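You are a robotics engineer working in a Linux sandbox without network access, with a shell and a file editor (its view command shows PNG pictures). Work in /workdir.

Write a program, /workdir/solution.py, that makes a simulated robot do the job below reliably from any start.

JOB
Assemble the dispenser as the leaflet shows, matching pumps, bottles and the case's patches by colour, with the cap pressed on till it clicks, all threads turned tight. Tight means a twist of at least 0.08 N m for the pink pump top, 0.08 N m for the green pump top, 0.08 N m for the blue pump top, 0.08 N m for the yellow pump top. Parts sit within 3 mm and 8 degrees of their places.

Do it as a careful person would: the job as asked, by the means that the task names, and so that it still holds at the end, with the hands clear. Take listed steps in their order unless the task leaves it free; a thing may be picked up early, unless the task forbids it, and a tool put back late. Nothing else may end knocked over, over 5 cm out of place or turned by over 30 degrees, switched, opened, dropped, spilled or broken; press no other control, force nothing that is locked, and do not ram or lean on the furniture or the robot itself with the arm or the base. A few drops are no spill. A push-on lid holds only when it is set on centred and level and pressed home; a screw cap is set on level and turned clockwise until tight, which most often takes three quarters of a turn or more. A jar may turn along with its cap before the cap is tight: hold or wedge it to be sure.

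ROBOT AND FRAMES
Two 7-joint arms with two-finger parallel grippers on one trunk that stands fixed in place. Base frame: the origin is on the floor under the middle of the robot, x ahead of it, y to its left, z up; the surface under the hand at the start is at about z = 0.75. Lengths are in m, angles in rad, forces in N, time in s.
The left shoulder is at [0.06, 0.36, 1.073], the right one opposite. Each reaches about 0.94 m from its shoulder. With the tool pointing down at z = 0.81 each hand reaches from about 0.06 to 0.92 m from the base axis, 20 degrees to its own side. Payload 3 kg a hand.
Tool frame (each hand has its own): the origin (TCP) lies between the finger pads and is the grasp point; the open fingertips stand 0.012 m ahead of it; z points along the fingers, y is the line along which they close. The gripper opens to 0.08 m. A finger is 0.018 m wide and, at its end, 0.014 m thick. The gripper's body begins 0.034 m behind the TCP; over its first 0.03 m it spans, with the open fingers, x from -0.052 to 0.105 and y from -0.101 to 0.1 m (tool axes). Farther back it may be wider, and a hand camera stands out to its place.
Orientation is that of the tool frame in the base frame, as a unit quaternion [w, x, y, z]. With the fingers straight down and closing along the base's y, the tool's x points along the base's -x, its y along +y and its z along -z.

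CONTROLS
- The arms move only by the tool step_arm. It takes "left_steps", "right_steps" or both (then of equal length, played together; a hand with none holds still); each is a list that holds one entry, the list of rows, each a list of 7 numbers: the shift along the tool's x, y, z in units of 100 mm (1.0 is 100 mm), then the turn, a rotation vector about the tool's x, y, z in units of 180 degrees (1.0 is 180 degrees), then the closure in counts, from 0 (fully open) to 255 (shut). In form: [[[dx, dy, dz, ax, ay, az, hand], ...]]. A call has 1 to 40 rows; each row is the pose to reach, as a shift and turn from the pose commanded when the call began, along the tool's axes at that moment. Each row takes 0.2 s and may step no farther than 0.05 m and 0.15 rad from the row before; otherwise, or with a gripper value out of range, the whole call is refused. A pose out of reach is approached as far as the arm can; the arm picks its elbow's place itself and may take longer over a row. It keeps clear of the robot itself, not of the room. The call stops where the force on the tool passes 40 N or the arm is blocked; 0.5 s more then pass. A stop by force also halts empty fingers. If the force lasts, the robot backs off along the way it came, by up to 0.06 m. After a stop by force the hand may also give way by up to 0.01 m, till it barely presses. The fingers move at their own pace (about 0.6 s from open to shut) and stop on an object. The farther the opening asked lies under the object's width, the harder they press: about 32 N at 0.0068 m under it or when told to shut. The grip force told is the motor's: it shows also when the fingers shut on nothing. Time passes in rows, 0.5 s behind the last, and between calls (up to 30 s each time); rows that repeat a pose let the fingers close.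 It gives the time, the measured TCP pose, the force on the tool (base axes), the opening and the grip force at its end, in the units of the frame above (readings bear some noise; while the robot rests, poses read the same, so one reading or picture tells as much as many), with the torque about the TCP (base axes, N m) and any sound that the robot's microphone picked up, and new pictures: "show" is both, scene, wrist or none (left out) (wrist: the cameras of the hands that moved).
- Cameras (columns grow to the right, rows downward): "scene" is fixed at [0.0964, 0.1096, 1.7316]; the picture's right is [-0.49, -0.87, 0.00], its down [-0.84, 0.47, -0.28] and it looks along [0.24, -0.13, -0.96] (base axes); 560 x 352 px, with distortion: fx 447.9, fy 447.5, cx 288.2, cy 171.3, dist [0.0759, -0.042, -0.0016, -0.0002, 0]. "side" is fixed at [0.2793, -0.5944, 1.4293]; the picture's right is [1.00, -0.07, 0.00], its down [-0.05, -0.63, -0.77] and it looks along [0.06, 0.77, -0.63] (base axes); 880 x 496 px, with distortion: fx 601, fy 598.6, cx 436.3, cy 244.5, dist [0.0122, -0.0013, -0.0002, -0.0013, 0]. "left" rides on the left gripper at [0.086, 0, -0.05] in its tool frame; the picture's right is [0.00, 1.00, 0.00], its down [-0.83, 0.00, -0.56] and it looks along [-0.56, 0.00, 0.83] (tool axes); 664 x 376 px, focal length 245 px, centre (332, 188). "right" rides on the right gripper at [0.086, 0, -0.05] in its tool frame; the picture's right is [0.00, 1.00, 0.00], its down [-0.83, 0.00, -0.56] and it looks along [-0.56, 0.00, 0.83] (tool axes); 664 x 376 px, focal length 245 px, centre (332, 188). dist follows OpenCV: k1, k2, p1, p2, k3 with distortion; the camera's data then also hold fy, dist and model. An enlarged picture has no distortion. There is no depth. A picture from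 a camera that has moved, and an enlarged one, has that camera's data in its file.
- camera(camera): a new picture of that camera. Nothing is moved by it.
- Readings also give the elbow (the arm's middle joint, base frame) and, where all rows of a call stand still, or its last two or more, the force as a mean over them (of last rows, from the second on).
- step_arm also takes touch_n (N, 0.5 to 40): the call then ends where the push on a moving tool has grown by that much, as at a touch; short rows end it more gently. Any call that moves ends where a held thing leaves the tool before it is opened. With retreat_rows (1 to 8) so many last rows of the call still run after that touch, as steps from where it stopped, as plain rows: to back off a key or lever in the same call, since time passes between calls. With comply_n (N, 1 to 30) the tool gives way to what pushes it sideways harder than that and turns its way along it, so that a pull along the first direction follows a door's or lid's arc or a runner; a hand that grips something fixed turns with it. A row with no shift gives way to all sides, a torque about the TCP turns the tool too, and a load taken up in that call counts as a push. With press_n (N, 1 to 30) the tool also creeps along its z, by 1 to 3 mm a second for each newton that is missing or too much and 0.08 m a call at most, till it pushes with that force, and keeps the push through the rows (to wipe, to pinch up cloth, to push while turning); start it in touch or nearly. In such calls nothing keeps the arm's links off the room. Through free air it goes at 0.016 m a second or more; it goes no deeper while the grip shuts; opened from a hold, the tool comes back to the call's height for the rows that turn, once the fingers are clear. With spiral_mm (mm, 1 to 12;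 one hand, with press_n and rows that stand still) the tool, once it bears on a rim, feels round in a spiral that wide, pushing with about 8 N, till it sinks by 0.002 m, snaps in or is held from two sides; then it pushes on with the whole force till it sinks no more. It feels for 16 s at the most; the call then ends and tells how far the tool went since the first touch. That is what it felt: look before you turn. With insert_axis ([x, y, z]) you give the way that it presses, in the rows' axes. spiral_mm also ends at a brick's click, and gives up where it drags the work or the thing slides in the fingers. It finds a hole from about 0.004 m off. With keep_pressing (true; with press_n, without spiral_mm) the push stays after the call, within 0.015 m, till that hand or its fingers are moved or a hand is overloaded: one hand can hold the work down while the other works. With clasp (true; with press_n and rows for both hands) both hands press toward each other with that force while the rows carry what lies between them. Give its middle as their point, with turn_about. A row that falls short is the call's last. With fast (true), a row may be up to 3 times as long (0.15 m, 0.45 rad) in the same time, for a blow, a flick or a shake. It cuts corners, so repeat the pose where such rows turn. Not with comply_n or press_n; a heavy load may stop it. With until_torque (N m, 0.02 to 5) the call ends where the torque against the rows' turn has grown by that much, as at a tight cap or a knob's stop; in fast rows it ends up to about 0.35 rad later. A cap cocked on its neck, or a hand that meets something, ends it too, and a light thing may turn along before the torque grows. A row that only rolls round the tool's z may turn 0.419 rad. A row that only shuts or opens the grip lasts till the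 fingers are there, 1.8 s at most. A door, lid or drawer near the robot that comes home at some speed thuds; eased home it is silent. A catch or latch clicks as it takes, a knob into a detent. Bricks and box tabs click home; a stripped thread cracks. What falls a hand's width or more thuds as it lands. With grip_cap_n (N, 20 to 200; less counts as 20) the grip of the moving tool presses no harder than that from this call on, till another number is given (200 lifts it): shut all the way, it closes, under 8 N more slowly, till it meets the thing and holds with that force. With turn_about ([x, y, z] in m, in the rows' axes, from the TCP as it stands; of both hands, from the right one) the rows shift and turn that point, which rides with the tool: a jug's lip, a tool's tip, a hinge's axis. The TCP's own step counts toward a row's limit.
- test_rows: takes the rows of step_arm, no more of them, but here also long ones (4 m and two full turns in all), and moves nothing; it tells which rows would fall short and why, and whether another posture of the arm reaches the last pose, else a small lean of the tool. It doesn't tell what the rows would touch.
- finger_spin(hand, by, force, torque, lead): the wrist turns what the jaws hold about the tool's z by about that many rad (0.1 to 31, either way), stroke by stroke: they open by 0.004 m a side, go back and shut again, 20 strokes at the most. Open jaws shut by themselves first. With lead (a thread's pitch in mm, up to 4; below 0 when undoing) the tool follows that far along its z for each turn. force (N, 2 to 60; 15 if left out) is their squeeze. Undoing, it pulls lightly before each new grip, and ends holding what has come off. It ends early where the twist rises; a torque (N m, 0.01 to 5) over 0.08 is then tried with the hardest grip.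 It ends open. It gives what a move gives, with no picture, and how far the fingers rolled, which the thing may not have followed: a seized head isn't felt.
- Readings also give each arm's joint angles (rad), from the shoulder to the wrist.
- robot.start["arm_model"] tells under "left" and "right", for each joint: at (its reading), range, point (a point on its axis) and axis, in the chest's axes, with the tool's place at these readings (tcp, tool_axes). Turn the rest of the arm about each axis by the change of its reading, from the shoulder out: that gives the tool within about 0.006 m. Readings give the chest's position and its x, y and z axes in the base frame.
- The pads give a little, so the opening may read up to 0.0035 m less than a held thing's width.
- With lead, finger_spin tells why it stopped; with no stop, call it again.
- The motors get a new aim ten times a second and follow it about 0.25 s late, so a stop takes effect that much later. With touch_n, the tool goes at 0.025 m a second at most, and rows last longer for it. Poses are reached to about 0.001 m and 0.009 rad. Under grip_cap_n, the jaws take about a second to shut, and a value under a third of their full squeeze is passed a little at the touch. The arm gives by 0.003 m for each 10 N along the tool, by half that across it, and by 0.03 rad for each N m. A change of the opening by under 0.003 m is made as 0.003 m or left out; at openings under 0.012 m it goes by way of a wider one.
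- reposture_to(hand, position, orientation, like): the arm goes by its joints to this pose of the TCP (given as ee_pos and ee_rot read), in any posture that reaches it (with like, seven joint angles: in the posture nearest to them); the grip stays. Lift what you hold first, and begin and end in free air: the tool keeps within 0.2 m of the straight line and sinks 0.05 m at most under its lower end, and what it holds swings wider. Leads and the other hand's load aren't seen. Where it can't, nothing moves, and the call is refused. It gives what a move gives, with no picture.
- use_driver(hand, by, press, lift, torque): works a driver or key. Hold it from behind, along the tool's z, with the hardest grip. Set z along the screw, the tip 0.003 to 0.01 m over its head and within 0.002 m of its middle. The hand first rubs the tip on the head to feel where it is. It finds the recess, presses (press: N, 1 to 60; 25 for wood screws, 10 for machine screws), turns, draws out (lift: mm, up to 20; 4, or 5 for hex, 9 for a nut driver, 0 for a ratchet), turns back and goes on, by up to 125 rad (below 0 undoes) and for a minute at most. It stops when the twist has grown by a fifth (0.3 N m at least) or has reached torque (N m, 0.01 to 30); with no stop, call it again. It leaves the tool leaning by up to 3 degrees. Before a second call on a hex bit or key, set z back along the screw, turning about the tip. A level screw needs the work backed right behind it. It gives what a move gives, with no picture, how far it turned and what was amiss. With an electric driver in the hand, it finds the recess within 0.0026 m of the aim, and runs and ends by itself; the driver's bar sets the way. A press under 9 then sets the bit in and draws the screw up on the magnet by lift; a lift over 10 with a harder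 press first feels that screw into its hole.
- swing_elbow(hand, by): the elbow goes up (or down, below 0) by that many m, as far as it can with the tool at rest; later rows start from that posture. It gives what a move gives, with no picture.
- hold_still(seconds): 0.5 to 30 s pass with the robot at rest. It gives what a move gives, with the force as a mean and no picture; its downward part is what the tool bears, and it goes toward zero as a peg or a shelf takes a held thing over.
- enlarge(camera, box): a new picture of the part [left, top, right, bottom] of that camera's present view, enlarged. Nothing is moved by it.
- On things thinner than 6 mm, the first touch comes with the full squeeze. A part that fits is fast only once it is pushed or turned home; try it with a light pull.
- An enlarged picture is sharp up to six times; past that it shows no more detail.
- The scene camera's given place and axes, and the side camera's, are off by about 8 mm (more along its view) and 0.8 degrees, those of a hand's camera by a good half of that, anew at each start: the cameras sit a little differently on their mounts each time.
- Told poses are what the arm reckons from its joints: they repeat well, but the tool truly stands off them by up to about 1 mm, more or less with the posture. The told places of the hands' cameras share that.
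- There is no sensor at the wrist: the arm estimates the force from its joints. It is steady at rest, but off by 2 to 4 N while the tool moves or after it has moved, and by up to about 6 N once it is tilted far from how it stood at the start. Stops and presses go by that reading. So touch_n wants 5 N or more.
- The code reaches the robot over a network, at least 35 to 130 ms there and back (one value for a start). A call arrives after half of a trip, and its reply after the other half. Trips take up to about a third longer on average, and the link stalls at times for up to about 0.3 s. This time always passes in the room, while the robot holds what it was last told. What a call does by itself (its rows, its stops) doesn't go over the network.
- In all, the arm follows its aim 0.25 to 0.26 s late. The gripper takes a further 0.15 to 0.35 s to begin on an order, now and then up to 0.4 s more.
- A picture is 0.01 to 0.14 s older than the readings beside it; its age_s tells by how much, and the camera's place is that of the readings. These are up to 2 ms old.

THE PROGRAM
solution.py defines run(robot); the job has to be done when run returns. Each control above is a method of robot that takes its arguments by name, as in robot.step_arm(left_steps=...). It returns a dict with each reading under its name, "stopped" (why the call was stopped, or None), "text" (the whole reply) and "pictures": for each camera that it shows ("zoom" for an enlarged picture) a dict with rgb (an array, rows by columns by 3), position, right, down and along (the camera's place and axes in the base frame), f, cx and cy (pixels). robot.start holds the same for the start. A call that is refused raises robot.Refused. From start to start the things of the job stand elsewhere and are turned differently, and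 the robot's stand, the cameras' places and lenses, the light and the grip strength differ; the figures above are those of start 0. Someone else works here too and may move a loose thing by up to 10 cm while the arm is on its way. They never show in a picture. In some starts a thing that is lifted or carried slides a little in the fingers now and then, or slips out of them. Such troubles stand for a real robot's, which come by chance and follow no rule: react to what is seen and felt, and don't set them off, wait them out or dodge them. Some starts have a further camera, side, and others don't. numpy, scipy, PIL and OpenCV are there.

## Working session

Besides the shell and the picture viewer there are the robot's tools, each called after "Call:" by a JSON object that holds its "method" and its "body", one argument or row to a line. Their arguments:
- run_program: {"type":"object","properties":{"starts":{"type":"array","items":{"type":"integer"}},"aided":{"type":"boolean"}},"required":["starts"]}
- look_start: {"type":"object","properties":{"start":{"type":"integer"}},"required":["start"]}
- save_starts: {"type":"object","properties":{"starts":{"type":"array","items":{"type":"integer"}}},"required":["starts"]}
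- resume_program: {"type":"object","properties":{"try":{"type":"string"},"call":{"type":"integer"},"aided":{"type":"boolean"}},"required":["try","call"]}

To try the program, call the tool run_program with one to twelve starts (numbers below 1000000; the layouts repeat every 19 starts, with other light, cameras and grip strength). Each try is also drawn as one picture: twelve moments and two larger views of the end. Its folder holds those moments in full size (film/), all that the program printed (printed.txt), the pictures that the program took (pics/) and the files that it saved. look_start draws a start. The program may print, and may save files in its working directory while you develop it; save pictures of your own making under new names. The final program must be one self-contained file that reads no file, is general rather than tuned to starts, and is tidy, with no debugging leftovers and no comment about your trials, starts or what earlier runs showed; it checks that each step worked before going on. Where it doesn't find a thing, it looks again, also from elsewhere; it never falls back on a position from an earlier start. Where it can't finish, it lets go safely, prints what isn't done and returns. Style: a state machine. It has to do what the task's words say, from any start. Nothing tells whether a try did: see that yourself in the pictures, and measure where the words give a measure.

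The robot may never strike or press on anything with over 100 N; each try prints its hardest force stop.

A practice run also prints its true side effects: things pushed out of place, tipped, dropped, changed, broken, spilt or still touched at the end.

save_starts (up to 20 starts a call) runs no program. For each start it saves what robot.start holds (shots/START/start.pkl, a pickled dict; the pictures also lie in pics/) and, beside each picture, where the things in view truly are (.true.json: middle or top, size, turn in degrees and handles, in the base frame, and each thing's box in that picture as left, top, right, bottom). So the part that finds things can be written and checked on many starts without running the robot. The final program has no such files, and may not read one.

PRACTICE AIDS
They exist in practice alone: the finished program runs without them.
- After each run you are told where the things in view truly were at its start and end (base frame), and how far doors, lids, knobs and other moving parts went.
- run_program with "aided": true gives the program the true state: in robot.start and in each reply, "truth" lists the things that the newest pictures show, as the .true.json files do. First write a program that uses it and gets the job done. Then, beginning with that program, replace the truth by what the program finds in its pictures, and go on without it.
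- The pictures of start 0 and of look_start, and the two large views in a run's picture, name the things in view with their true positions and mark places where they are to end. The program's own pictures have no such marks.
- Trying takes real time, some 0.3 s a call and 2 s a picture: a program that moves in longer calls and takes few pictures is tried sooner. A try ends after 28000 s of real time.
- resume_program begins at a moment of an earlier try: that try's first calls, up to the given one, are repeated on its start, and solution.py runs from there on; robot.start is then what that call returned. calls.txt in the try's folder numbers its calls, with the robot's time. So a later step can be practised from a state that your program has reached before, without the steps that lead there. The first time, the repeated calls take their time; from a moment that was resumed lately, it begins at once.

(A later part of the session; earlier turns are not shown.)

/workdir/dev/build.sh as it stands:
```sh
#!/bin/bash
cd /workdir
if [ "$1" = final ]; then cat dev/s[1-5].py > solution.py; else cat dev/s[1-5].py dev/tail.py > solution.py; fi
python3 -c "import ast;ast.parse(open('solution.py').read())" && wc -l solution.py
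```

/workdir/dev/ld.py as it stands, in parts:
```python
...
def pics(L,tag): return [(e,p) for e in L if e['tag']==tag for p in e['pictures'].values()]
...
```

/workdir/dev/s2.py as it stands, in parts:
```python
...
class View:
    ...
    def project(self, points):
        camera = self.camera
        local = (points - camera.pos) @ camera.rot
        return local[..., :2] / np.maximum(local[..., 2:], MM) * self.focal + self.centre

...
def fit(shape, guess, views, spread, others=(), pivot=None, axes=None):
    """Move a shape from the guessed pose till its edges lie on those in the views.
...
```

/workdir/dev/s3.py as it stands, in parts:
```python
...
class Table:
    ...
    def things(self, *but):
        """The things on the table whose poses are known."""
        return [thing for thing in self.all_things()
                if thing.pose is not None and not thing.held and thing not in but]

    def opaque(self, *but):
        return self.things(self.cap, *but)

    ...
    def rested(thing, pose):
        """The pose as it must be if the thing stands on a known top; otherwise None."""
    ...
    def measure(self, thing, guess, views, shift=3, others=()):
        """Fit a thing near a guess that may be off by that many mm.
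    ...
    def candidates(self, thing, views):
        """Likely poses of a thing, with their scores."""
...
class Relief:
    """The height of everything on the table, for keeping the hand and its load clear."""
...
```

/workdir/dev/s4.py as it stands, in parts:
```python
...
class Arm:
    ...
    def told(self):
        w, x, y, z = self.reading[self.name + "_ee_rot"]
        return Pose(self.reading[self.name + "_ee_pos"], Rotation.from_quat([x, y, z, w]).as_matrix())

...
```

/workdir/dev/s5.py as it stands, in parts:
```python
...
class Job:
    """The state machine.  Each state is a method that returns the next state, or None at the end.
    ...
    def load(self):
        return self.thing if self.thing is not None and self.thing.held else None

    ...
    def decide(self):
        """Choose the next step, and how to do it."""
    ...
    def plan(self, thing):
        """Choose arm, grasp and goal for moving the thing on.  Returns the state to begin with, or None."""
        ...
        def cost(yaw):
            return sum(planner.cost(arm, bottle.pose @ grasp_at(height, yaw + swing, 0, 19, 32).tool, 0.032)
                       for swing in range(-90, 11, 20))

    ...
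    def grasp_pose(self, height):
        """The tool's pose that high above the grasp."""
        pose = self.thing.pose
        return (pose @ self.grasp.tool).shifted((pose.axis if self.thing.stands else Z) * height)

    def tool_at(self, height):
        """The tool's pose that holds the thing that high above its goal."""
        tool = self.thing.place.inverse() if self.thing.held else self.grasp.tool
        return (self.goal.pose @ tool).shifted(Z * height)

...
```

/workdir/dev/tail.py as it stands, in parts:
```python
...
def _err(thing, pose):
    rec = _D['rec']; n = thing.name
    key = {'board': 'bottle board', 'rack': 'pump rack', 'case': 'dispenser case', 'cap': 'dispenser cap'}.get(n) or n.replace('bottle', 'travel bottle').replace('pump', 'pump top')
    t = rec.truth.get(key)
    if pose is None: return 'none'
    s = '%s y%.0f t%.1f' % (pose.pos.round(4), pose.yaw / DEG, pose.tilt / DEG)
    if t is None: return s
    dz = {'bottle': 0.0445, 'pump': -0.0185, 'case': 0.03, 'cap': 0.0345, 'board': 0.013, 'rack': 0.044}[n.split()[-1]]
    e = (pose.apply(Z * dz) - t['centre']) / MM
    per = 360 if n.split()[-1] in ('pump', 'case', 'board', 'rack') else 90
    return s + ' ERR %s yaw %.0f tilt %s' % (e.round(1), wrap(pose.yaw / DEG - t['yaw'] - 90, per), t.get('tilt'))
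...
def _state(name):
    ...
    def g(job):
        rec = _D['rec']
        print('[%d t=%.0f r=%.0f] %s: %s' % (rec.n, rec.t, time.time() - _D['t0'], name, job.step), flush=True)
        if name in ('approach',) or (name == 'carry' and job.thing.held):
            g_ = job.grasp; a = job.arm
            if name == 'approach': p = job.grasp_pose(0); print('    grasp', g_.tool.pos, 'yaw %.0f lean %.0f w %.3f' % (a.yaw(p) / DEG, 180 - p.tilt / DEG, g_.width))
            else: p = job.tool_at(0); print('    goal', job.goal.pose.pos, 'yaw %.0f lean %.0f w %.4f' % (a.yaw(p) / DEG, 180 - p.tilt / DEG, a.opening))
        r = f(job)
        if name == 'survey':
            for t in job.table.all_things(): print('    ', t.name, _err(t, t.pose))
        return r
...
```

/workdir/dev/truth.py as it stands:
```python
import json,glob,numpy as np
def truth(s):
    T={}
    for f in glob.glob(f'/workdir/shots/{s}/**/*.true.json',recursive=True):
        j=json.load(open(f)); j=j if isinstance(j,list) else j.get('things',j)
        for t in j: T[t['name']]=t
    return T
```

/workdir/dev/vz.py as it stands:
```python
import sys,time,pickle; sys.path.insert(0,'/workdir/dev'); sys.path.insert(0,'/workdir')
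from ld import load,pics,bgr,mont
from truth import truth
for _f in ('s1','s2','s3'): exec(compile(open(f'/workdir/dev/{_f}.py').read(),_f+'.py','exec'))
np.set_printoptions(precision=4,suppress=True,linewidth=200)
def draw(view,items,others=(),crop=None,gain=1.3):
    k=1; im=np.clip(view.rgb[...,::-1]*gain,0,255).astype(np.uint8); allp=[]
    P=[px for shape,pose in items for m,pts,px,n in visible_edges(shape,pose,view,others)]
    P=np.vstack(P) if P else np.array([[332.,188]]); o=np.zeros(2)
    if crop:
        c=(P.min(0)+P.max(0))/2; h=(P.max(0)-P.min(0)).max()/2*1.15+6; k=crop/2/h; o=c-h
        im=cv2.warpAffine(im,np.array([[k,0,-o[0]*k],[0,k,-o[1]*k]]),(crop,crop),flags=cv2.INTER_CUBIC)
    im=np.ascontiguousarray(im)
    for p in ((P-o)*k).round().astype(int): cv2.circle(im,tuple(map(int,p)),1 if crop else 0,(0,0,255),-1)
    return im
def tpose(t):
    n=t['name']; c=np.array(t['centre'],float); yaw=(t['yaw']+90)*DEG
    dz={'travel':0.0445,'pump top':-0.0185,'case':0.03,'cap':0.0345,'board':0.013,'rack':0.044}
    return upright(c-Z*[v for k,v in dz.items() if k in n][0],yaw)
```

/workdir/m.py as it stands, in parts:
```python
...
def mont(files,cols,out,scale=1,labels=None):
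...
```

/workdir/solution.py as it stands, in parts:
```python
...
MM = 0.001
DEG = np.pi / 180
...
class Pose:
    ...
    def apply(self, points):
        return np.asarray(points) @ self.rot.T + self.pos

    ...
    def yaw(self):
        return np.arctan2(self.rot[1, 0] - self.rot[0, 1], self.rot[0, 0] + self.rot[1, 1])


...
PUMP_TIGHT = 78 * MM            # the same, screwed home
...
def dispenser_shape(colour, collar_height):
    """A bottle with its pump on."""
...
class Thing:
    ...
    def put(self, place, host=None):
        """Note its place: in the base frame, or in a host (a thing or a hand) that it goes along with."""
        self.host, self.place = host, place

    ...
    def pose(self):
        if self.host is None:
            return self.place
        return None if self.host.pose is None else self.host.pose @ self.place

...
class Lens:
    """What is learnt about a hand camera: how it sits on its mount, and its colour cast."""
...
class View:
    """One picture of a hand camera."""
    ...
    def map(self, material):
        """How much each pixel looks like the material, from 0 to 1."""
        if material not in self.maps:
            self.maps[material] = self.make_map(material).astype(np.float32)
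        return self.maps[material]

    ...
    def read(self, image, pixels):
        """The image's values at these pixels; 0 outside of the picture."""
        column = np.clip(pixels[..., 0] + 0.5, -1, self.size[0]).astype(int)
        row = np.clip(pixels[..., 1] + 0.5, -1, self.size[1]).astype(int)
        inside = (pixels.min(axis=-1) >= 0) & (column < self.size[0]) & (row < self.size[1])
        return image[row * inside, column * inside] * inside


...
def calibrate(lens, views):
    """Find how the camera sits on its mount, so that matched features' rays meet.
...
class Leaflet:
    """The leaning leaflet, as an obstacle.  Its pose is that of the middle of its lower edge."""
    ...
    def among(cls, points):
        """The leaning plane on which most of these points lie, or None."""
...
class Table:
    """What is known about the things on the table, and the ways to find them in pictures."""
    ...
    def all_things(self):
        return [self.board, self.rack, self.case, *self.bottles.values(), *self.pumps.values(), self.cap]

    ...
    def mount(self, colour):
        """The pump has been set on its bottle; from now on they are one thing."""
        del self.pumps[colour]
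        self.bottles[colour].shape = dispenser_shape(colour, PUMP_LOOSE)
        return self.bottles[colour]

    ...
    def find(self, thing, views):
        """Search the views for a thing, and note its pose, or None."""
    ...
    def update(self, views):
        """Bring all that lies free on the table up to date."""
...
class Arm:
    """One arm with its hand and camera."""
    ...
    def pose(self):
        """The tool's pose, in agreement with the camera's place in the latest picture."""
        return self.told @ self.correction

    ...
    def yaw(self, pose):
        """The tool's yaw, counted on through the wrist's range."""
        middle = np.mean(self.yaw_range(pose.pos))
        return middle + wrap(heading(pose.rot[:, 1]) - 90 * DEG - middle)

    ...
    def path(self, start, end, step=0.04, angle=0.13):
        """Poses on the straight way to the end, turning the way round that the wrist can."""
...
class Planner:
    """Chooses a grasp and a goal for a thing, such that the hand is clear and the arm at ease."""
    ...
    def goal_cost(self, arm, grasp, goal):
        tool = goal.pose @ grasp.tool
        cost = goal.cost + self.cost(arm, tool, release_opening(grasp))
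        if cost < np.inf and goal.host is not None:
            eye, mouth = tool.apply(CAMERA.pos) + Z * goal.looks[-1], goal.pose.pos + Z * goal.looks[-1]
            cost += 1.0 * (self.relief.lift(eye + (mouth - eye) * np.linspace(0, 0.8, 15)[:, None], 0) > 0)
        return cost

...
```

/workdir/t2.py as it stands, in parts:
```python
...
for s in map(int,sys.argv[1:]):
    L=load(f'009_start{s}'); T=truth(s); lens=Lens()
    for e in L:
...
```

```bash
cd /workdir
cat > dev/plan.py <<'E'
import sys,os; exec(open('/workdir/dev/vz.py').read())
for _f in ('s4','s5'): exec(compile(open(f'/workdir/dev/{_f}.py').read(),_f+'.py','exec'))
class Fake:
    class Refused(Exception): pass
    start={}
def get_table(s):
    f=f'/tmp/tab{s}.pkl'
    if os.path.exists(f) and not os.environ.get('FRESH'): return pickle.load(open(f,'rb'))
    L=load(f'009_start{s}'); lens=Lens(); t0=time.time()
    ov=[View(p,lens,0.08) for e,p in pics(L,'over')]; V=[View(p,lens,0.08) for tag in('cal','calz') for e,p in pics(L,tag)]
    table=Table(); table.find(table.board,ov); pts=calibrate(lens,ov+V); table.leaflet=Leaflet.among(pts); table.update(ov+V)
    T=truth(s); out=[]
    for th in table.all_things():
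        key={'board': 'bottle board', 'rack': 'pump rack', 'case': 'dispenser case', 'cap': 'dispenser cap'}.get(th.name) or th.name.replace('bottle', 'travel bottle').replace('pump', 'pump top')
        dz = {'bottle': 0.0445, 'pump': -0.0185, 'case': 0.03, 'cap': 0.0345, 'board': 0.013, 'rack': 0.044}[th.name.split()[-1]]
        out.append(th.name+(' NONE' if th.pose is None else ' ?' if key not in T else ' %.1f'%np.linalg.norm((th.pose.apply(Z*dz)-T[key]['centre'])/MM)))
    print('start',s,'cpu %.0f'%(time.time()-t0),', '.join(out))
    pickle.dump(table,open(f,'wb')); return table
if __name__=='__main__':
  for s in map(int,sys.argv[1:]):
    job=Job(Fake()); job.table=table=get_table(s); Arm.reaches=lambda *a:True
    for k in range(30):
        t0=time.time()
        try: st=job.decide()
        except Setback as e: print('   SETBACK',job.step,e); break
        if st==job.finish: break
        if st==job.change_arms: job.arm,job.spare=job.spare,job.arm; print('   change arms'); continue
        th,a=job.thing,job.arm
        if st==job.screw: job.tight.add(th.colour); th.shape=dispenser_shape(th.colour,PUMP_TIGHT); continue
        pl=Planner(table,th); p,q=job.grasp_pose(0),job.tool_at(0)
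        print('   %-36s'%job.step,'grasp',(job.grasp.tool.pos/MM).round(0),'open %.0f'%(job.grasp.opening/MM),'yaw %.0f lean %.0f'%(a.yaw(p)/DEG,180-p.tilt/DEG),'-> yaw %.0f lean %.0f'%(a.yaw(q)/DEG,180-q.tilt/DEG),job.goal.host.name if job.goal.host else job.goal.pose.pos,'cost %.1f %.1f %.1f'%(job.grasp.cost,pl.cost(a,p,job.grasp.opening),pl.goal_cost(a,job.grasp,job.goal)),'cpu %.1f'%(time.time()-t0))
        g=job.goal
        if g.host is table.case: th.put(g.place,g.host)
        else: th.put(g.pose)
        if th in table.pumps.values() and g.host: table.mount(th.colour)
        if th is table.cap and g.host: job.clicked=True
E
export OMP_NUM_THREADS=1 OPENBLAS_NUM_THREADS=1
(timeout 550 python3 dev/plan.py 1 2 4 5 6 7 > o1.txt 2>&1 &) ; timeout 550 python3 dev/plan.py 8 9 12 14 17 18 > o2.txt 2>&1; sleep 5; head -40 o1.txt; grep -h "start\|SETB\|change\|Error" o1.txt o2.txt
```

```text
start 1 cpu 36 board 1.1, rack 2.1, case 0.7, yellow bottle 0.6, blue bottle 0.3, pink bottle 0.5, green bottle 3.5, yellow pump 1.6, blue pump 1.5, pink pump 1.7, green pump 2.1, cap 0.6
   move the blue bottle                 grasp [ 0.  0. 68.] open 40 yaw 28 lean 0 -> yaw 0 lean 0 board cost 0.0 0.0 0.1 cpu 0.1
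   move the pink bottle                 grasp [ 0.  0. 68.] open 40 yaw 38 lean 0 -> yaw -90 lean 0 board cost 0.0 0.2 0.3 cpu 0.1
   move the green bottle                grasp [-6.  0. 66.] open 38 yaw 91 lean 43 -> yaw 0 lean 49 board cost 1.6 2.3 1.8 cpu 0.1
   move the yellow pump                 grasp [ 0.  0. 14.] open 36 yaw -3 lean 0 -> yaw 0 lean 0 yellow bottle cost 0.0 1.5 0.5 cpu 0.1
   move the yellow bottle to the case   grasp [ 0.  0. 92.] open 36 yaw 59 lean 0 -> yaw -27 lean 0 case cost 0.0 0.1 0.0 cpu 0.3
   move the blue pump                   grasp [ 0.  0. 14.] open 36 yaw -2 lean 0 -> yaw 1 lean 0 blue bottle cost 0.0 1.5 0.5 cpu 0.2
   move the blue bottle to the case     grasp [ 0.  0. 94.] open 36 yaw -75 lean 15 -> yaw -72 lean 15 case cost 0.5 0.3 0.8 cpu 0.4
   move the pink pump                   grasp [ 0.  0. 14.] open 36 yaw -1 lean 0 -> yaw 1 lean 0 pink bottle cost 0.0 1.5 0.5 cpu 0.2
   move the pink bottle to the case     grasp [ 0.  0. 92.] open 36 yaw -90 lean 0 -> yaw 3 lean 0 case cost 0.0 0.2 0.5 cpu 0.4
   move the green pump                  grasp [ 0.  0. 14.] open 36 yaw 8 lean 0 -> yaw 1 lean 0 green bottle cost 0.0 2.0 0.5 cpu 0.3
   SETBACK move the green bottle to the case there is no way to move the green bottle
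start 2 cpu 45 board ?, rack 1.6, case 1.1, yellow bottle 1.3, blue bottle 1.2, pink bottle 0.9, green bottle 1.2, yellow pump 1.4, blue pump 1.1, pink pump 1.2, green pump 2.1, cap 1.6
   move the blue bottle                 grasp [ 0.  0. 68.] open 40 yaw 28 lean 0 -> yaw -98 lean 0 board cost 0.0 0.0 0.5 cpu 0.1
   move the yellow pump                 grasp [ 0.  0. 14.] open 36 yaw 3 lean 0 -> yaw -23 lean 0 yellow bottle cost 0.0 1.5 0.5 cpu 0.7
   move the yellow bottle to the case   grasp [ 0.  0. 92.] open 36 yaw -54 lean 0 -> yaw -18 lean 0 case cost 0.0 0.1 0.0 cpu 0.9
   move the blue pump                   grasp [ 0.  0. 14.] open 36 yaw -20 lean 0 -> yaw -22 lean 0 blue bottle cost 0.0 1.5 0.7 cpu 1.4
   move the blue bottle to the case     grasp [ 1. -4. 92.] open 36 yaw 7 lean 0 -> yaw -228 lean 0 case cost 0.4 0.3 0.9 cpu 1.7
   move the pink pump                   grasp [ 0.  0. 14.] open 36 yaw 11 lean 0 -> yaw -7 lean 0 pink bottle cost 0.0 1.5 0.5 cpu 1.0
   move the pink bottle to the case     grasp [-4.  1. 92.] open 36 yaw 67 lean 0 -> yaw 12 lean 0 case cost 0.4 0.1 0.1 cpu 0.8
   SETBACK move the green bottle there is no way to move the green bottle
start 4 cpu 42 board ?, rack ?, case 0.6, yellow bottle 0.7, blue bottle 0.9, pink bottle 0.2, green bottle 0.8, yellow pump 1.2, blue pump 0.8, pink pump 0.8, green pump 0.9, cap 0.8
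   move the pink bottle                 grasp [ 0.  0. 92.] open 28 yaw 2 lean 0 -> yaw -32 lean 0 board cost 1.0 0.0 0.1 cpu 0.1
   move the green bottle                grasp [-3.  0. 45.] open 38 yaw 5 lean 0 -> yaw 0 lean 0 [0.3743 0.4973 0.7614] cost 3.0 1.5 2.6 cpu 0.6
   move the green bottle                grasp [-6.  0. 66.] open 38 yaw 0 lean 41 -> yaw -77 lean 49 board cost 1.6 0.7 4.6 cpu 0.1
   move the yellow pump                 grasp [ 0.  0. 14.] open 36 yaw -12 lean 0 -> yaw -15 lean 0 yellow bottle cost 0.0 1.5 1.1 cpu 0.2
   move the yellow bottle to the case   grasp [ 0.  0. 92.] open 36 yaw 59 lean 0 -> yaw -33 lean 0 case cost 0.0 0.7 0.1 cpu 0.3
   move the blue pump                   grasp [ 0.  0. 14.] open 36 yaw -22 lean 0 -> yaw -1 lean 0 blue bottle cost 0.0 1.5 0.5 cpu 0.2
   move the blue bottle to the case     grasp [ 2. -3. 94.] open 36 yaw -47 lean 15 -> yaw -48 lean 15 case cost 0.9 0.1 1.3 cpu 0.5
   move the pink pump                   grasp [ 0.  0. 14.] open 36 yaw -1 lean 0 -> yaw 14 lean 0 pink bottle cost 0.0 1.5 0.5 cpu 0.3
   move the pink bottle to the case     grasp [ 0.  0. 92.] open 36 yaw 13 lean 0 -> yaw 12 lean 0 case cost 0.0 0.0 0.5 cpu 0.5
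   move the green pump                  grasp [ 0.  0. 16.] open 36 yaw -205 lean 15 -> yaw -31 lean 15 green bottle cost 0.5 2.0 0.8 cpu 0.4
   SETBACK move the green bottle to the case there is no way to move the green bottle
start 5 cpu 53 board 0.6, rack 2.3, case 1.0, yellow bottle 0.6, blue bottle 0.5, pink bottle 1.0, green bottle 0.8, yellow pump 1.5, blue pump 1.6, pink pump 2.0, green pump 2.1, cap 0.4
   move the green bottle                grasp [-3.  0. 66.] open 38 yaw 61 lean 1 -> yaw 45 lean 0 [0.3907 0.6541 0.7614] cost 3.0 0.6 2.4 cpu 0.7
   move the green bottle                grasp [-6.  0. 66.] open 38 yaw 45 lean 50 -> yaw -101 lean 40 board cost 1.3 1.3 1.9 cpu 0.1
   SETBACK move the yellow pump there is no way to move the yellow pump
start 6 cpu 55 board 1.6, rack 1.5, case 0.7, yellow bottle 0.5, blue bottle 0.7, pink bottle 0.9, green bottle 1.9, yellow pump 0.9, blue pump 0.6, pink pump 0.7, green pump 0.7, cap 1.0
   move the green bottle                grasp [-6.  0. 66.] open 38 yaw 93 lean 41 -> yaw -85 lean 49 board cost 1.6 1.3 1.0 cpu 0.1
   move the yellow pump                 grasp [ 0.  0. 17.] open 36 yaw -7 lean 30 -> yaw 8 lean 30 yellow bottle cost 1.0 3.5 0.7 cpu 0.1
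start 1 cpu 36 board 1.1, rack 2.1, case 0.7, yellow bottle 0.6, blue bottle 0.3, pink bottle 0.5, green bottle 3.5, yellow pump 1.6, blue pump 1.5, pink pump 1.7, green pump 2.1, cap 0.6
   SETBACK move the green bottle to the case there is no way to move the green bottle
start 2 cpu 45 board ?, rack 1.6, case 1.1, yellow bottle 1.3, blue bottle 1.2, pink bottle 0.9, green bottle 1.2, yellow pump 1.4, blue pump 1.1, pink pump 1.2, green pump 2.1, cap 1.6
   SETBACK move the green bottle there is no way to move the green bottle
start 4 cpu 42 board ?, rack ?, case 0.6, yellow bottle 0.7, blue bottle 0.9, pink bottle 0.2, green bottle 0.8, yellow pump 1.2, blue pump 0.8, pink pump 0.8, green pump 0.9, cap 0.8
   SETBACK move the green bottle to the case there is no way to move the green bottle
start 5 cpu 53 board 0.6, rack 2.3, case 1.0, yellow bottle 0.6, blue bottle 0.5, pink bottle 1.0, green bottle 0.8, yellow pump 1.5, blue pump 1.6, pink pump 2.0, green pump 2.1, cap 0.4
   SETBACK move the yellow pump there is no way to move the yellow pump
start 6 cpu 55 board 1.6, rack 1.5, case 0.7, yellow bottle 0.5, blue bottle 0.7, pink bottle 0.9, green bottle 1.9, yellow pump 0.9, blue pump 0.6, pink pump 0.7, green pump 0.7, cap 1.0
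   SETBACK move the green bottle to the case there is no way to move the green bottle
start 7 cpu 58 board 1.2, rack 1.3, case 0.1, yellow bottle 1.2, blue bottle 0.6, pink bottle 1.0, green bottle 0.5, yellow pump 1.7, blue pump 1.5, pink pump 1.6, green pump 1.4, cap 0.7
   SETBACK move the green bottle to the case there is no way to move the green bottle
start 8 cpu 38 board 1.2, rack 2.3, case 1.1, yellow bottle 0.5, blue bottle 1.2, pink bottle 1.0, green bottle 0.9, yellow pump 1.9, blue pump 1.7, pink pump 1.9, green pump 2.0, cap 1.2
   SETBACK move the green bottle to the case there is no way to move the green bottle
start 9 cpu 47 board 2.2, rack ?, case 1.4, yellow bottle 2.2, blue bottle 1.9, pink bottle 1.4, green bottle 1.8, yellow pump 1.7, blue pump 1.5, pink pump 1.1, green pump 1.6, cap 1.6
   SETBACK move the green bottle to the case there is no way to move the green bottle
start 12 cpu 39 board 1.8, rack 1.4, case 1.2, yellow bottle 1.8, blue bottle 1.4, pink bottle 0.8, green bottle 1.7, yellow pump 1.2, blue pump 0.5, pink pump 1.0, green pump 1.4, cap 1.7
   SETBACK move the green bottle to the case there is no way to move the green bottle
start 14 cpu 52 board ?, rack 2.0, case 1.2, yellow bottle 1.1, blue bottle 1.1, pink bottle 0.3, green bottle 1.0, yellow pump 1.8, blue pump 922.3, pink pump 2.1, green pump 1.9, cap 1.6
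start 17 cpu 57 board 1.4, rack ?, case 1.4, yellow bottle 1.6, blue bottle 1.0, pink bottle 1.0, green bottle 1.4, yellow pump 0.9, blue pump 1.1, pink pump 0.9, green pump 0.9, cap 1.5
   SETBACK move the green bottle to the case there is no way to move the green bottle
start 18 cpu 58 board 1.6, rack 2.1, case 1.2, yellow bottle 1.1, blue bottle 1.7, pink bottle 1.3, green bottle 1.5, yellow pump 1.6, blue pump 1.6, pink pump 1.6, green pump 1.7, cap 1.7
   SETBACK move the blue bottle there is no way to move the blue bottle
```

```bash
cd /workdir; cat > t1.py <<'E'
import sys; sys.argv=sys.argv[:1]; exec(open('/workdir/dev/plan.py').read())
ims=[]
for s in (2,5,18,4,14,6):
    t=get_table(s); r=Relief(t); h=r.heights
    im=cv2.applyColorMap((np.clip(h/0.15,0,1)**0.6*255).astype(np.uint8),cv2.COLORMAP_TURBO)
    ims.append(np.ascontiguousarray(im[::-1,::-1][150:700,50:1100]))
mont(ims,2,'v1.png',0.75,[2,5,18,4,14,6])
E
python3 t1.py; grep -A14 "start 14" o2.txt
```

```text
start 14 cpu 52 board ?, rack 2.0, case 1.2, yellow bottle 1.1, blue bottle 1.1, pink bottle 0.3, green bottle 1.0, yellow pump 1.8, blue pump 922.3, pink pump 2.1, green pump 1.9, cap 1.6
   move the blue bottle                 grasp [ 0.  0. 92.] open 28 yaw 22 lean 0 -> yaw -9 lean 0 board cost 1.0 0.0 0.1 cpu 0.1
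   move the yellow pump                 grasp [ 0.  0. 14.] open 36 yaw 19 lean 0 -> yaw 5 lean 0 yellow bottle cost 0.0 1.5 0.6 cpu 0.3
   move the yellow bottle to the case   grasp [ 0.  0. 92.] open 36 yaw -56 lean 0 -> yaw -16 lean 0 case cost 0.0 0.1 0.0 cpu 0.5
   move the blue pump                   grasp [-5.  0. 10.] open 36 yaw 53 lean 9 -> yaw 45 lean 0 [0.3431 0.6303 0.7597] cost 3.0 1.7 2.4 cpu 0.6
   move the blue pump                   grasp [-5.  0. 10.] open 36 yaw 45 lean 0 -> yaw 45 lean 0 [0.3431 0.6303 0.7597] cost 3.0 0.6 2.4 cpu 0.6
   move the blue pump                   grasp [-5.  0. 10.] open 36 yaw 45 lean 0 -> yaw 45 lean 0 [0.3431 0.6303 0.7597] cost 3.0 0.6 2.4 cpu 0.6
   move the blue pump                   grasp [-5.  0. 10.] open 36 yaw 45 lean 0 -> yaw 45 lean 0 [0.3431 0.6303 0.7597] cost 3.0 0.6 2.4 cpu 0.7
   move the blue pump                   grasp [-5.  0. 10.] open 36 yaw 45 lean 0 -> yaw 45 lean 0 [0.3431 0.6303 0.7597] cost 3.0 0.6 2.4 cpu 0.7
   move the blue pump                   grasp [-5.  0. 10.] open 36 yaw 45 lean 0 -> yaw 45 lean 0 [0.3431 0.6303 0.7597] cost 3.0 0.6 2.4 cpu 0.6
   move the blue pump                   grasp [-5.  0. 10.] open 36 yaw 45 lean 0 -> yaw 45 lean 0 [0.3431 0.6303 0.7597] cost 3.0 0.6 2.4 cpu 0.7
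   move the blue pump                   grasp [-5.  0. 10.] open 36 yaw 45 lean 0 -> yaw 45 lean 0 [0.3431 0.6303 0.7597] cost 3.0 0.6 2.4 cpu 0.7
   move the blue pump                   grasp [-5.  0. 10.] open 36 yaw 45 lean 0 -> yaw 45 lean 0 [0.3431 0.6303 0.7597] cost 3.0 0.6 2.4 cpu 0.7
   move the blue pump                   grasp [-5.  0. 10.] open 36 yaw 45 lean 0 -> yaw 45 lean 0 [0.3431 0.6303 0.7597] cost 3.0 0.6 2.4 cpu 0.7
   move the blue pump                   grasp [-5.  0. 10.] open 36 yaw 45 lean 0 -> yaw 45 lean 0 [0.3431 0.6303 0.7597] cost 3.0 0.6 2.4 cpu 0.7
```

View /workdir/v1.png

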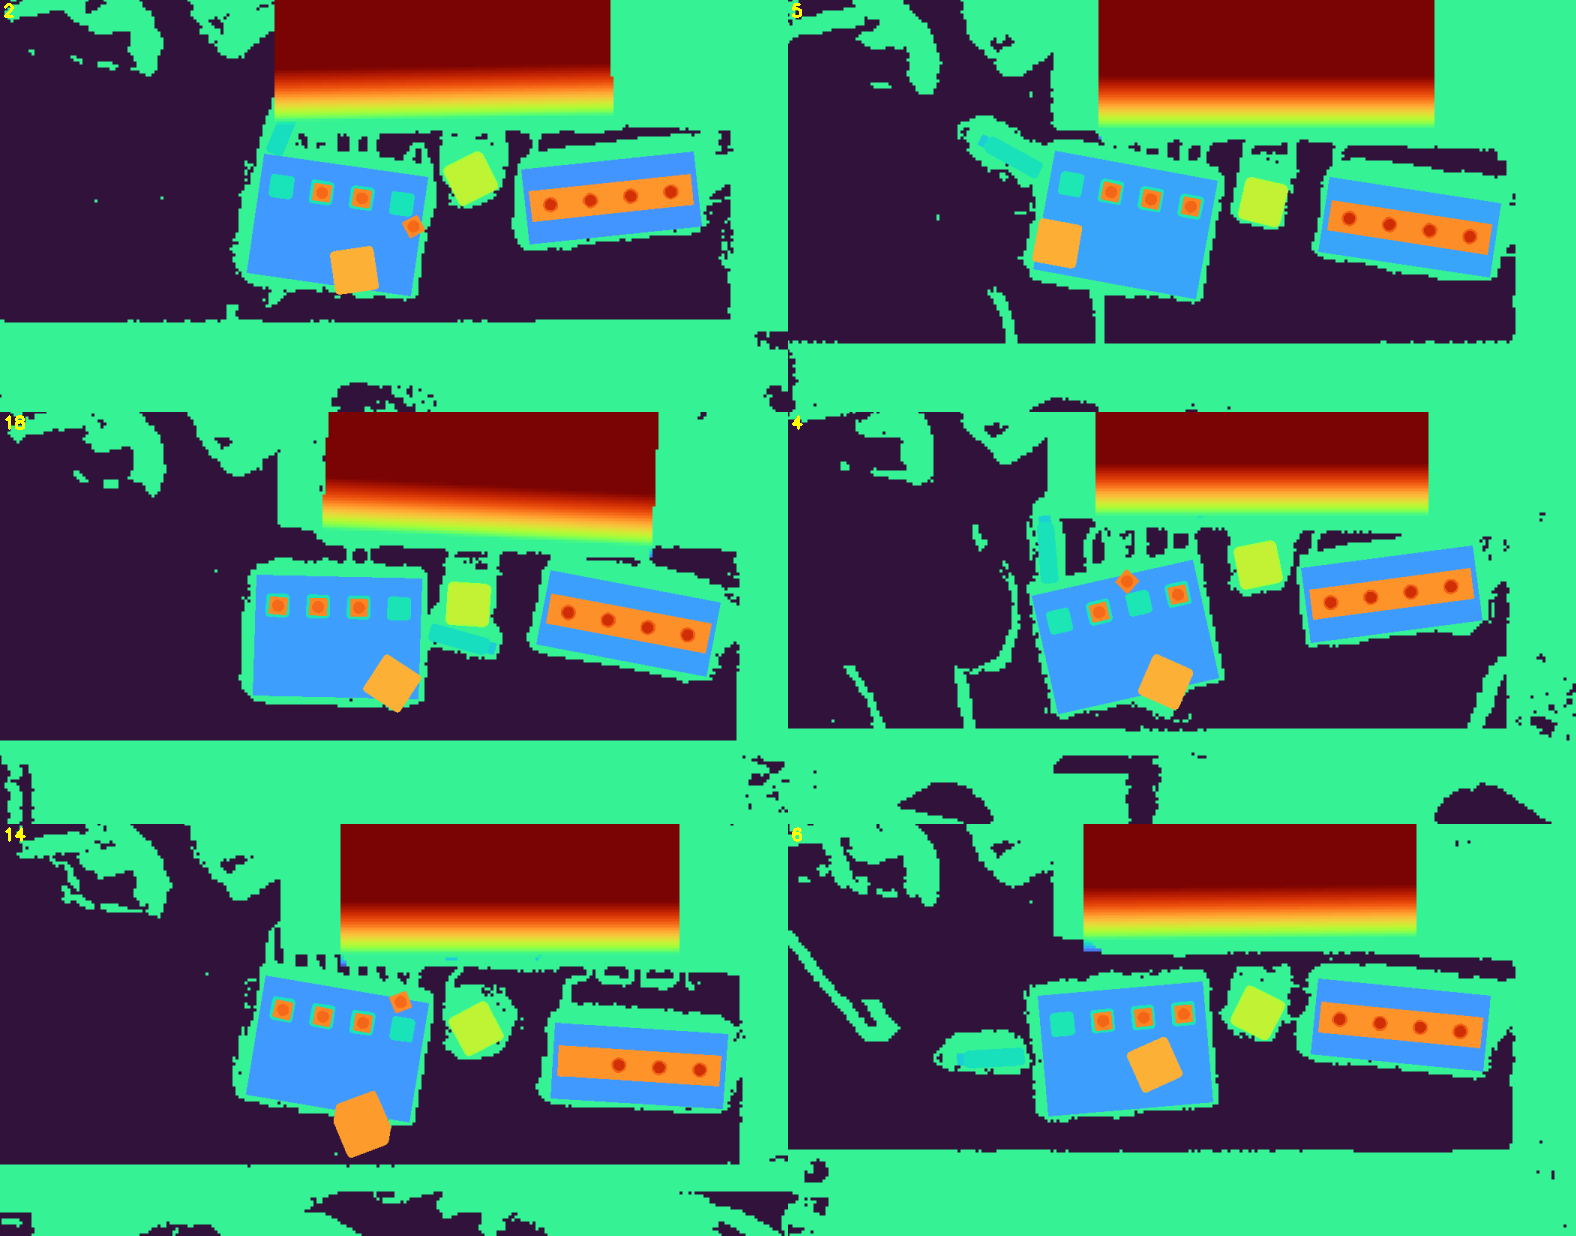

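```bash
cd /workdir; cat > t1.py <<'E'
import sys; sys.argv=sys.argv[:1]; exec(open('/workdir/dev/plan.py').read())
ims=[]
for s,col in ((2,'green'),(18,'blue')):
    t=get_table(s); L=load(f'009_start{s}'); lens=Lens()
    V=[View(p,lens,0.08) for tag in('cal','calz') for e,p in pics(L,tag)]
    b=t.bottles[col]; print(b.pose.pos,b.pose.axis,t.leaflet.pose.pos,t.leaflet.half_width,t.leaflet.pose.yaw/DEG,t.case.pose.pos,t.case.pose.yaw/DEG)
    n=0
    for v in V[::-1]:
        c=v.project(b.middle); 
        if (c>30).all() and (c<v.size-30).all() and n<4:
            h=0.1*v.focal/np.linalg.norm(v.told.pos-b.middle); k=390/2/h; o=c-h; n+=1
            ims.append(cv2.warpAffine(np.clip(v.rgb[...,::-1]*1.3,0,255).astype(np.uint8),np.array([[k,0,-o[0]*k],[0,k,-o[1]*k]]),(390,390),flags=cv2.INTER_CUBIC))
mont(ims,4,'v1.png')
t=get_table(14); L=load('009_start14'); lens=Lens()
V=[View(p,lens,0.08) for tag in('over','cal','calz') for e,p in pics(L,tag)]; calibrate(lens,V)
p=t.pumps['blue']; print(p.pose.pos); p.put(None)
for sc,g in t.candidates(p,V): print(sc,g.pos,g.tilt,t.measure(p,g,V,4)[1])
t=get_table(5)
print(t.pumps['yellow'].pose.pos,t.pumps['yellow'].pose.tilt,t.rack.pose.pos)
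E
python3 t1.py
```

```text
[0.4698 0.2715 0.7609] [ 0.924  -0.3824 -0.0003] [0.5002 0.0436 0.75  ] 0.22471209635730405 1.0 [0.4363 0.0084 0.749 ] 26.77637996780654
[0.4923 0.1677 0.7612] [-0.267  -0.9637 -0.0024] [0.6008 0.0929 0.75  ] 0.22009103003329206 -3.0 [0.5283 0.1169 0.7498] -3.2594481941251687
[0.6889 0.6947 0.7607]
1.0 [0.6861 0.687  0.7597] 1.5707963267948963 0.5429185888486108
0.9530889358785417 [0.6859 0.7    0.7597] 1.5707963267948963 0.4669028242490752
0.9305555555555556 [0.6982 0.6849 0.7597] 1.5707963267948963 0.31432573165092376
[ 0.3448 -0.1301  0.8385] 0.0 [ 0.349  -0.1036  0.7517]
```

View /workdir/v1.png

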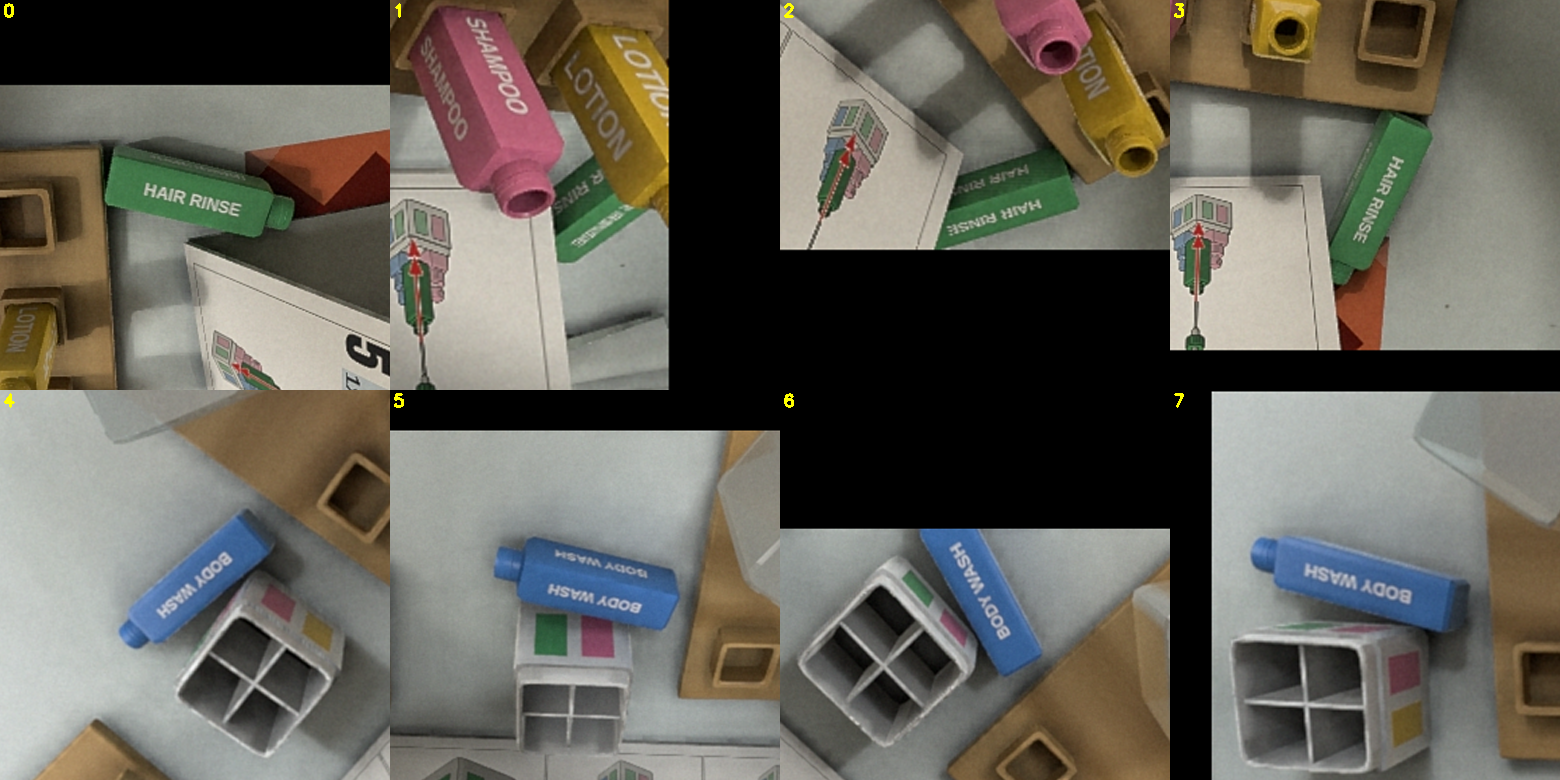

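```bash
cd /workdir; cat > t1.py <<'E'
import sys; A=sys.argv[1:]; sys.argv=sys.argv[:1]; exec(open('/workdir/dev/plan.py').read())
for s in map(int,A):
    t=get_table(s); L=load(f'009_start{s}'); lens=Lens(); T=truth(s)
    V=[View(p,lens,0.08) for tag in('over','cal','calz') for e,p in pics(L,tag)]; calibrate(lens,V)
    out=[]
    for th in t.things():
        key={'board': 'bottle board', 'rack': 'pump rack', 'case': 'dispenser case', 'cap': 'dispenser cap'}.get(th.name) or th.name.replace('bottle', 'travel bottle').replace('pump', 'pump top')
        dz = {'bottle': 0.0445, 'pump': -0.0185, 'case': 0.03, 'cap': 0.0345, 'board': 0.013, 'rack': 0.044}[th.name.split()[-1]]
        if key not in T or th.pose.tilt>0.1: continue
        p,q=fit(th.shape,th.pose,V,(2,2,3,0,0,2 if 'pump' not in th.name else 0),t.opaque(th))
        r=Table.rested(th,th.pose)
        e=(p.apply(Z*dz)-T[key]['centre'])/MM; e[2]=(p.pos[2]-r.pos[2])/MM
        out.append('%s %+.1f %+.1f %+.1f'%(''.join(w[:2] for w in th.name.split()),*e))
    print(s,(lens.error.pos/MM).round(1),'|'.join(out))
E
export OMP_NUM_THREADS=1 OPENBLAS_NUM_THREADS=1
(python3 t1.py 1 2 4 5 6 7 > o1.txt 2>&1 &) ; python3 t1.py 8 9 12 17 18 > o2.txt 2>&1; sleep 15; cat o1.txt o2.txt
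```

```text
1 [-1.6 -2.  -1.8] bo +0.6 +0.4 -1.0|ra +1.1 -1.1 +1.4|ca +0.5 +0.4 +0.3|yebo -0.2 +0.2 -1.5|blbo -0.0 +0.2 -0.5|pibo +0.0 -0.1 +0.0|yepu +0.6 -0.4 +1.0|blpu +0.5 -0.3 +1.1|pipu +0.8 -0.2 +1.2|grpu +0.8 +0.4 +2.2|ca -0.3 +0.2 -1.0
2 [-1.   0.9  5.6] ra +1.5 -0.4 -0.5|ca +0.3 +0.4 -1.0|yebo +0.4 -0.4 -2.2|blbo +0.3 -0.4 -1.9|pibo -0.0 -0.7 -1.2|yepu +0.9 +1.0 -0.5|blpu +0.6 +0.8 -1.0|pipu +1.1 +0.5 -0.8|grpu +1.6 +1.3 -0.8|ca +0.8 -0.6 -1.7
4 [-4.3  0.3  4.7] ca -0.3 +0.5 -0.2|yebo -0.5 +0.2 -1.3|blbo -0.7 +0.0 -1.1|pibo -0.2 +0.0 -0.4|yepu -0.3 +0.8 +0.7|blpu -0.4 +0.5 +0.0|pipu -0.4 +0.2 +0.2|grpu +0.0 +0.4 +0.6|ca -0.4 -0.2 -1.2
5 [-3.1  3.   1.8] bo +0.2 +0.5 -0.2|ra -0.0 -1.5 +2.1|ca -0.2 -0.9 +0.3|yebo -0.0 -0.5 -0.2|blbo -0.5 +0.2 -0.4|pibo +0.3 -0.6 +0.3|yepu -0.4 -0.7 +1.4|blpu -0.2 -0.9 +0.9|pipu -0.4 -1.4 +1.1|grpu -0.4 -1.4 +1.2|ca -0.1 +0.4 -0.5
6 [-5.  -2.8 13.7] bo +0.9 +0.8 -1.3|ra +1.0 -1.2 +0.3|ca +0.1 +0.4 -0.6|yebo +0.1 +0.4 -1.2|blbo +0.5 +0.1 -1.1|pibo +0.8 -0.5 -0.3|yepu +0.9 -0.5 -0.4|blpu +0.5 +0.1 -0.2|pipu +0.2 -0.6 -0.2|grpu +0.2 +0.5 +0.3|ca +1.0 +0.1 -1.0
7 [-2.   2.1  6.5] bo -0.4 +0.3 -1.2|ra +0.0 -0.1 +1.6|ca +0.0 +0.0 +0.1|yebo -1.1 +0.6 -0.8|blbo +0.0 +0.1 -1.4|pibo +0.6 +0.8 -0.3|grbo -0.3 +0.2 -1.3|yepu +0.5 -0.6 +1.3|blpu +0.1 -0.9 +0.8|pipu +0.7 -0.2 +1.1|grpu +0.4 +0.8 +1.6
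8 [ 1.2 -5.8  2. ] bo +0.8 +0.2 -1.0|ra +1.8 -1.2 +0.9|ca +1.1 -0.0 -0.1|yebo +0.3 +0.1 -1.2|blbo +1.2 -0.0 -1.0|pibo +0.7 -0.6 -0.3|yepu +1.1 +0.2 +1.8|blpu +1.1 -1.0 +0.3|pipu +1.5 -0.8 +0.4|grpu +1.4 +0.3 +1.4|ca +1.2 -0.3 -0.7
9 [-1.4 -0.4  3.2] bo -0.1 +2.2 -0.4|ca +0.3 +1.4 +0.0|yebo -0.5 +2.0 -0.4|blbo -0.2 +1.9 -0.7|pibo +0.6 +1.2 -0.1|grbo -0.5 +1.6 -0.2|yepu +1.6 +0.4 +0.1|blpu +1.3 +0.4 +0.1|pipu +0.8 +0.4 +0.3|grpu +1.3 +0.8 +0.2|ca +0.1 +1.6 -0.7
12 [ 6.2 -6.1  3.5] bo -0.6 +1.0 -1.5|ra -1.3 -0.2 +0.6|ca -0.8 +0.6 -0.7|yebo -1.1 +1.2 -2.0|blbo -0.7 +0.7 -1.7|pibo -0.7 +0.3 -0.9|yepu -0.5 +1.0 +0.0|blpu -0.3 -0.1 -0.2|pipu -0.4 +0.8 -0.3|grpu -0.5 +1.1 +0.1
17 [ 0.4 -2.6 -6.1] bo -0.7 +1.1 -0.4|ca -0.3 +1.3 +0.3|yebo -1.2 +1.0 -0.2|blbo -0.7 +0.7 -0.5|pibo -0.6 +0.6 +0.1|grbo -0.6 +1.2 -0.1|yepu -0.3 +0.4 +0.5|blpu -0.6 +0.4 +0.4|pipu -0.0 +0.5 +0.3|grpu -0.5 +0.4 +0.2
18 [-0.5 -0.4  3.5] bo +0.7 -0.5 -1.4|ra +0.5 -1.7 +1.2|ca +0.2 -1.1 -0.3|yebo +0.0 -0.7 -1.7|pibo +0.6 -1.1 -0.2|grbo +0.4 -1.3 -1.3|yepu +0.2 -1.2 +0.7|blpu +0.1 -1.4 +0.4|pipu +0.1 -1.3 +0.4|grpu +0.4 -1.2 +0.7|ca +0.7 -1.4 -1.1
```

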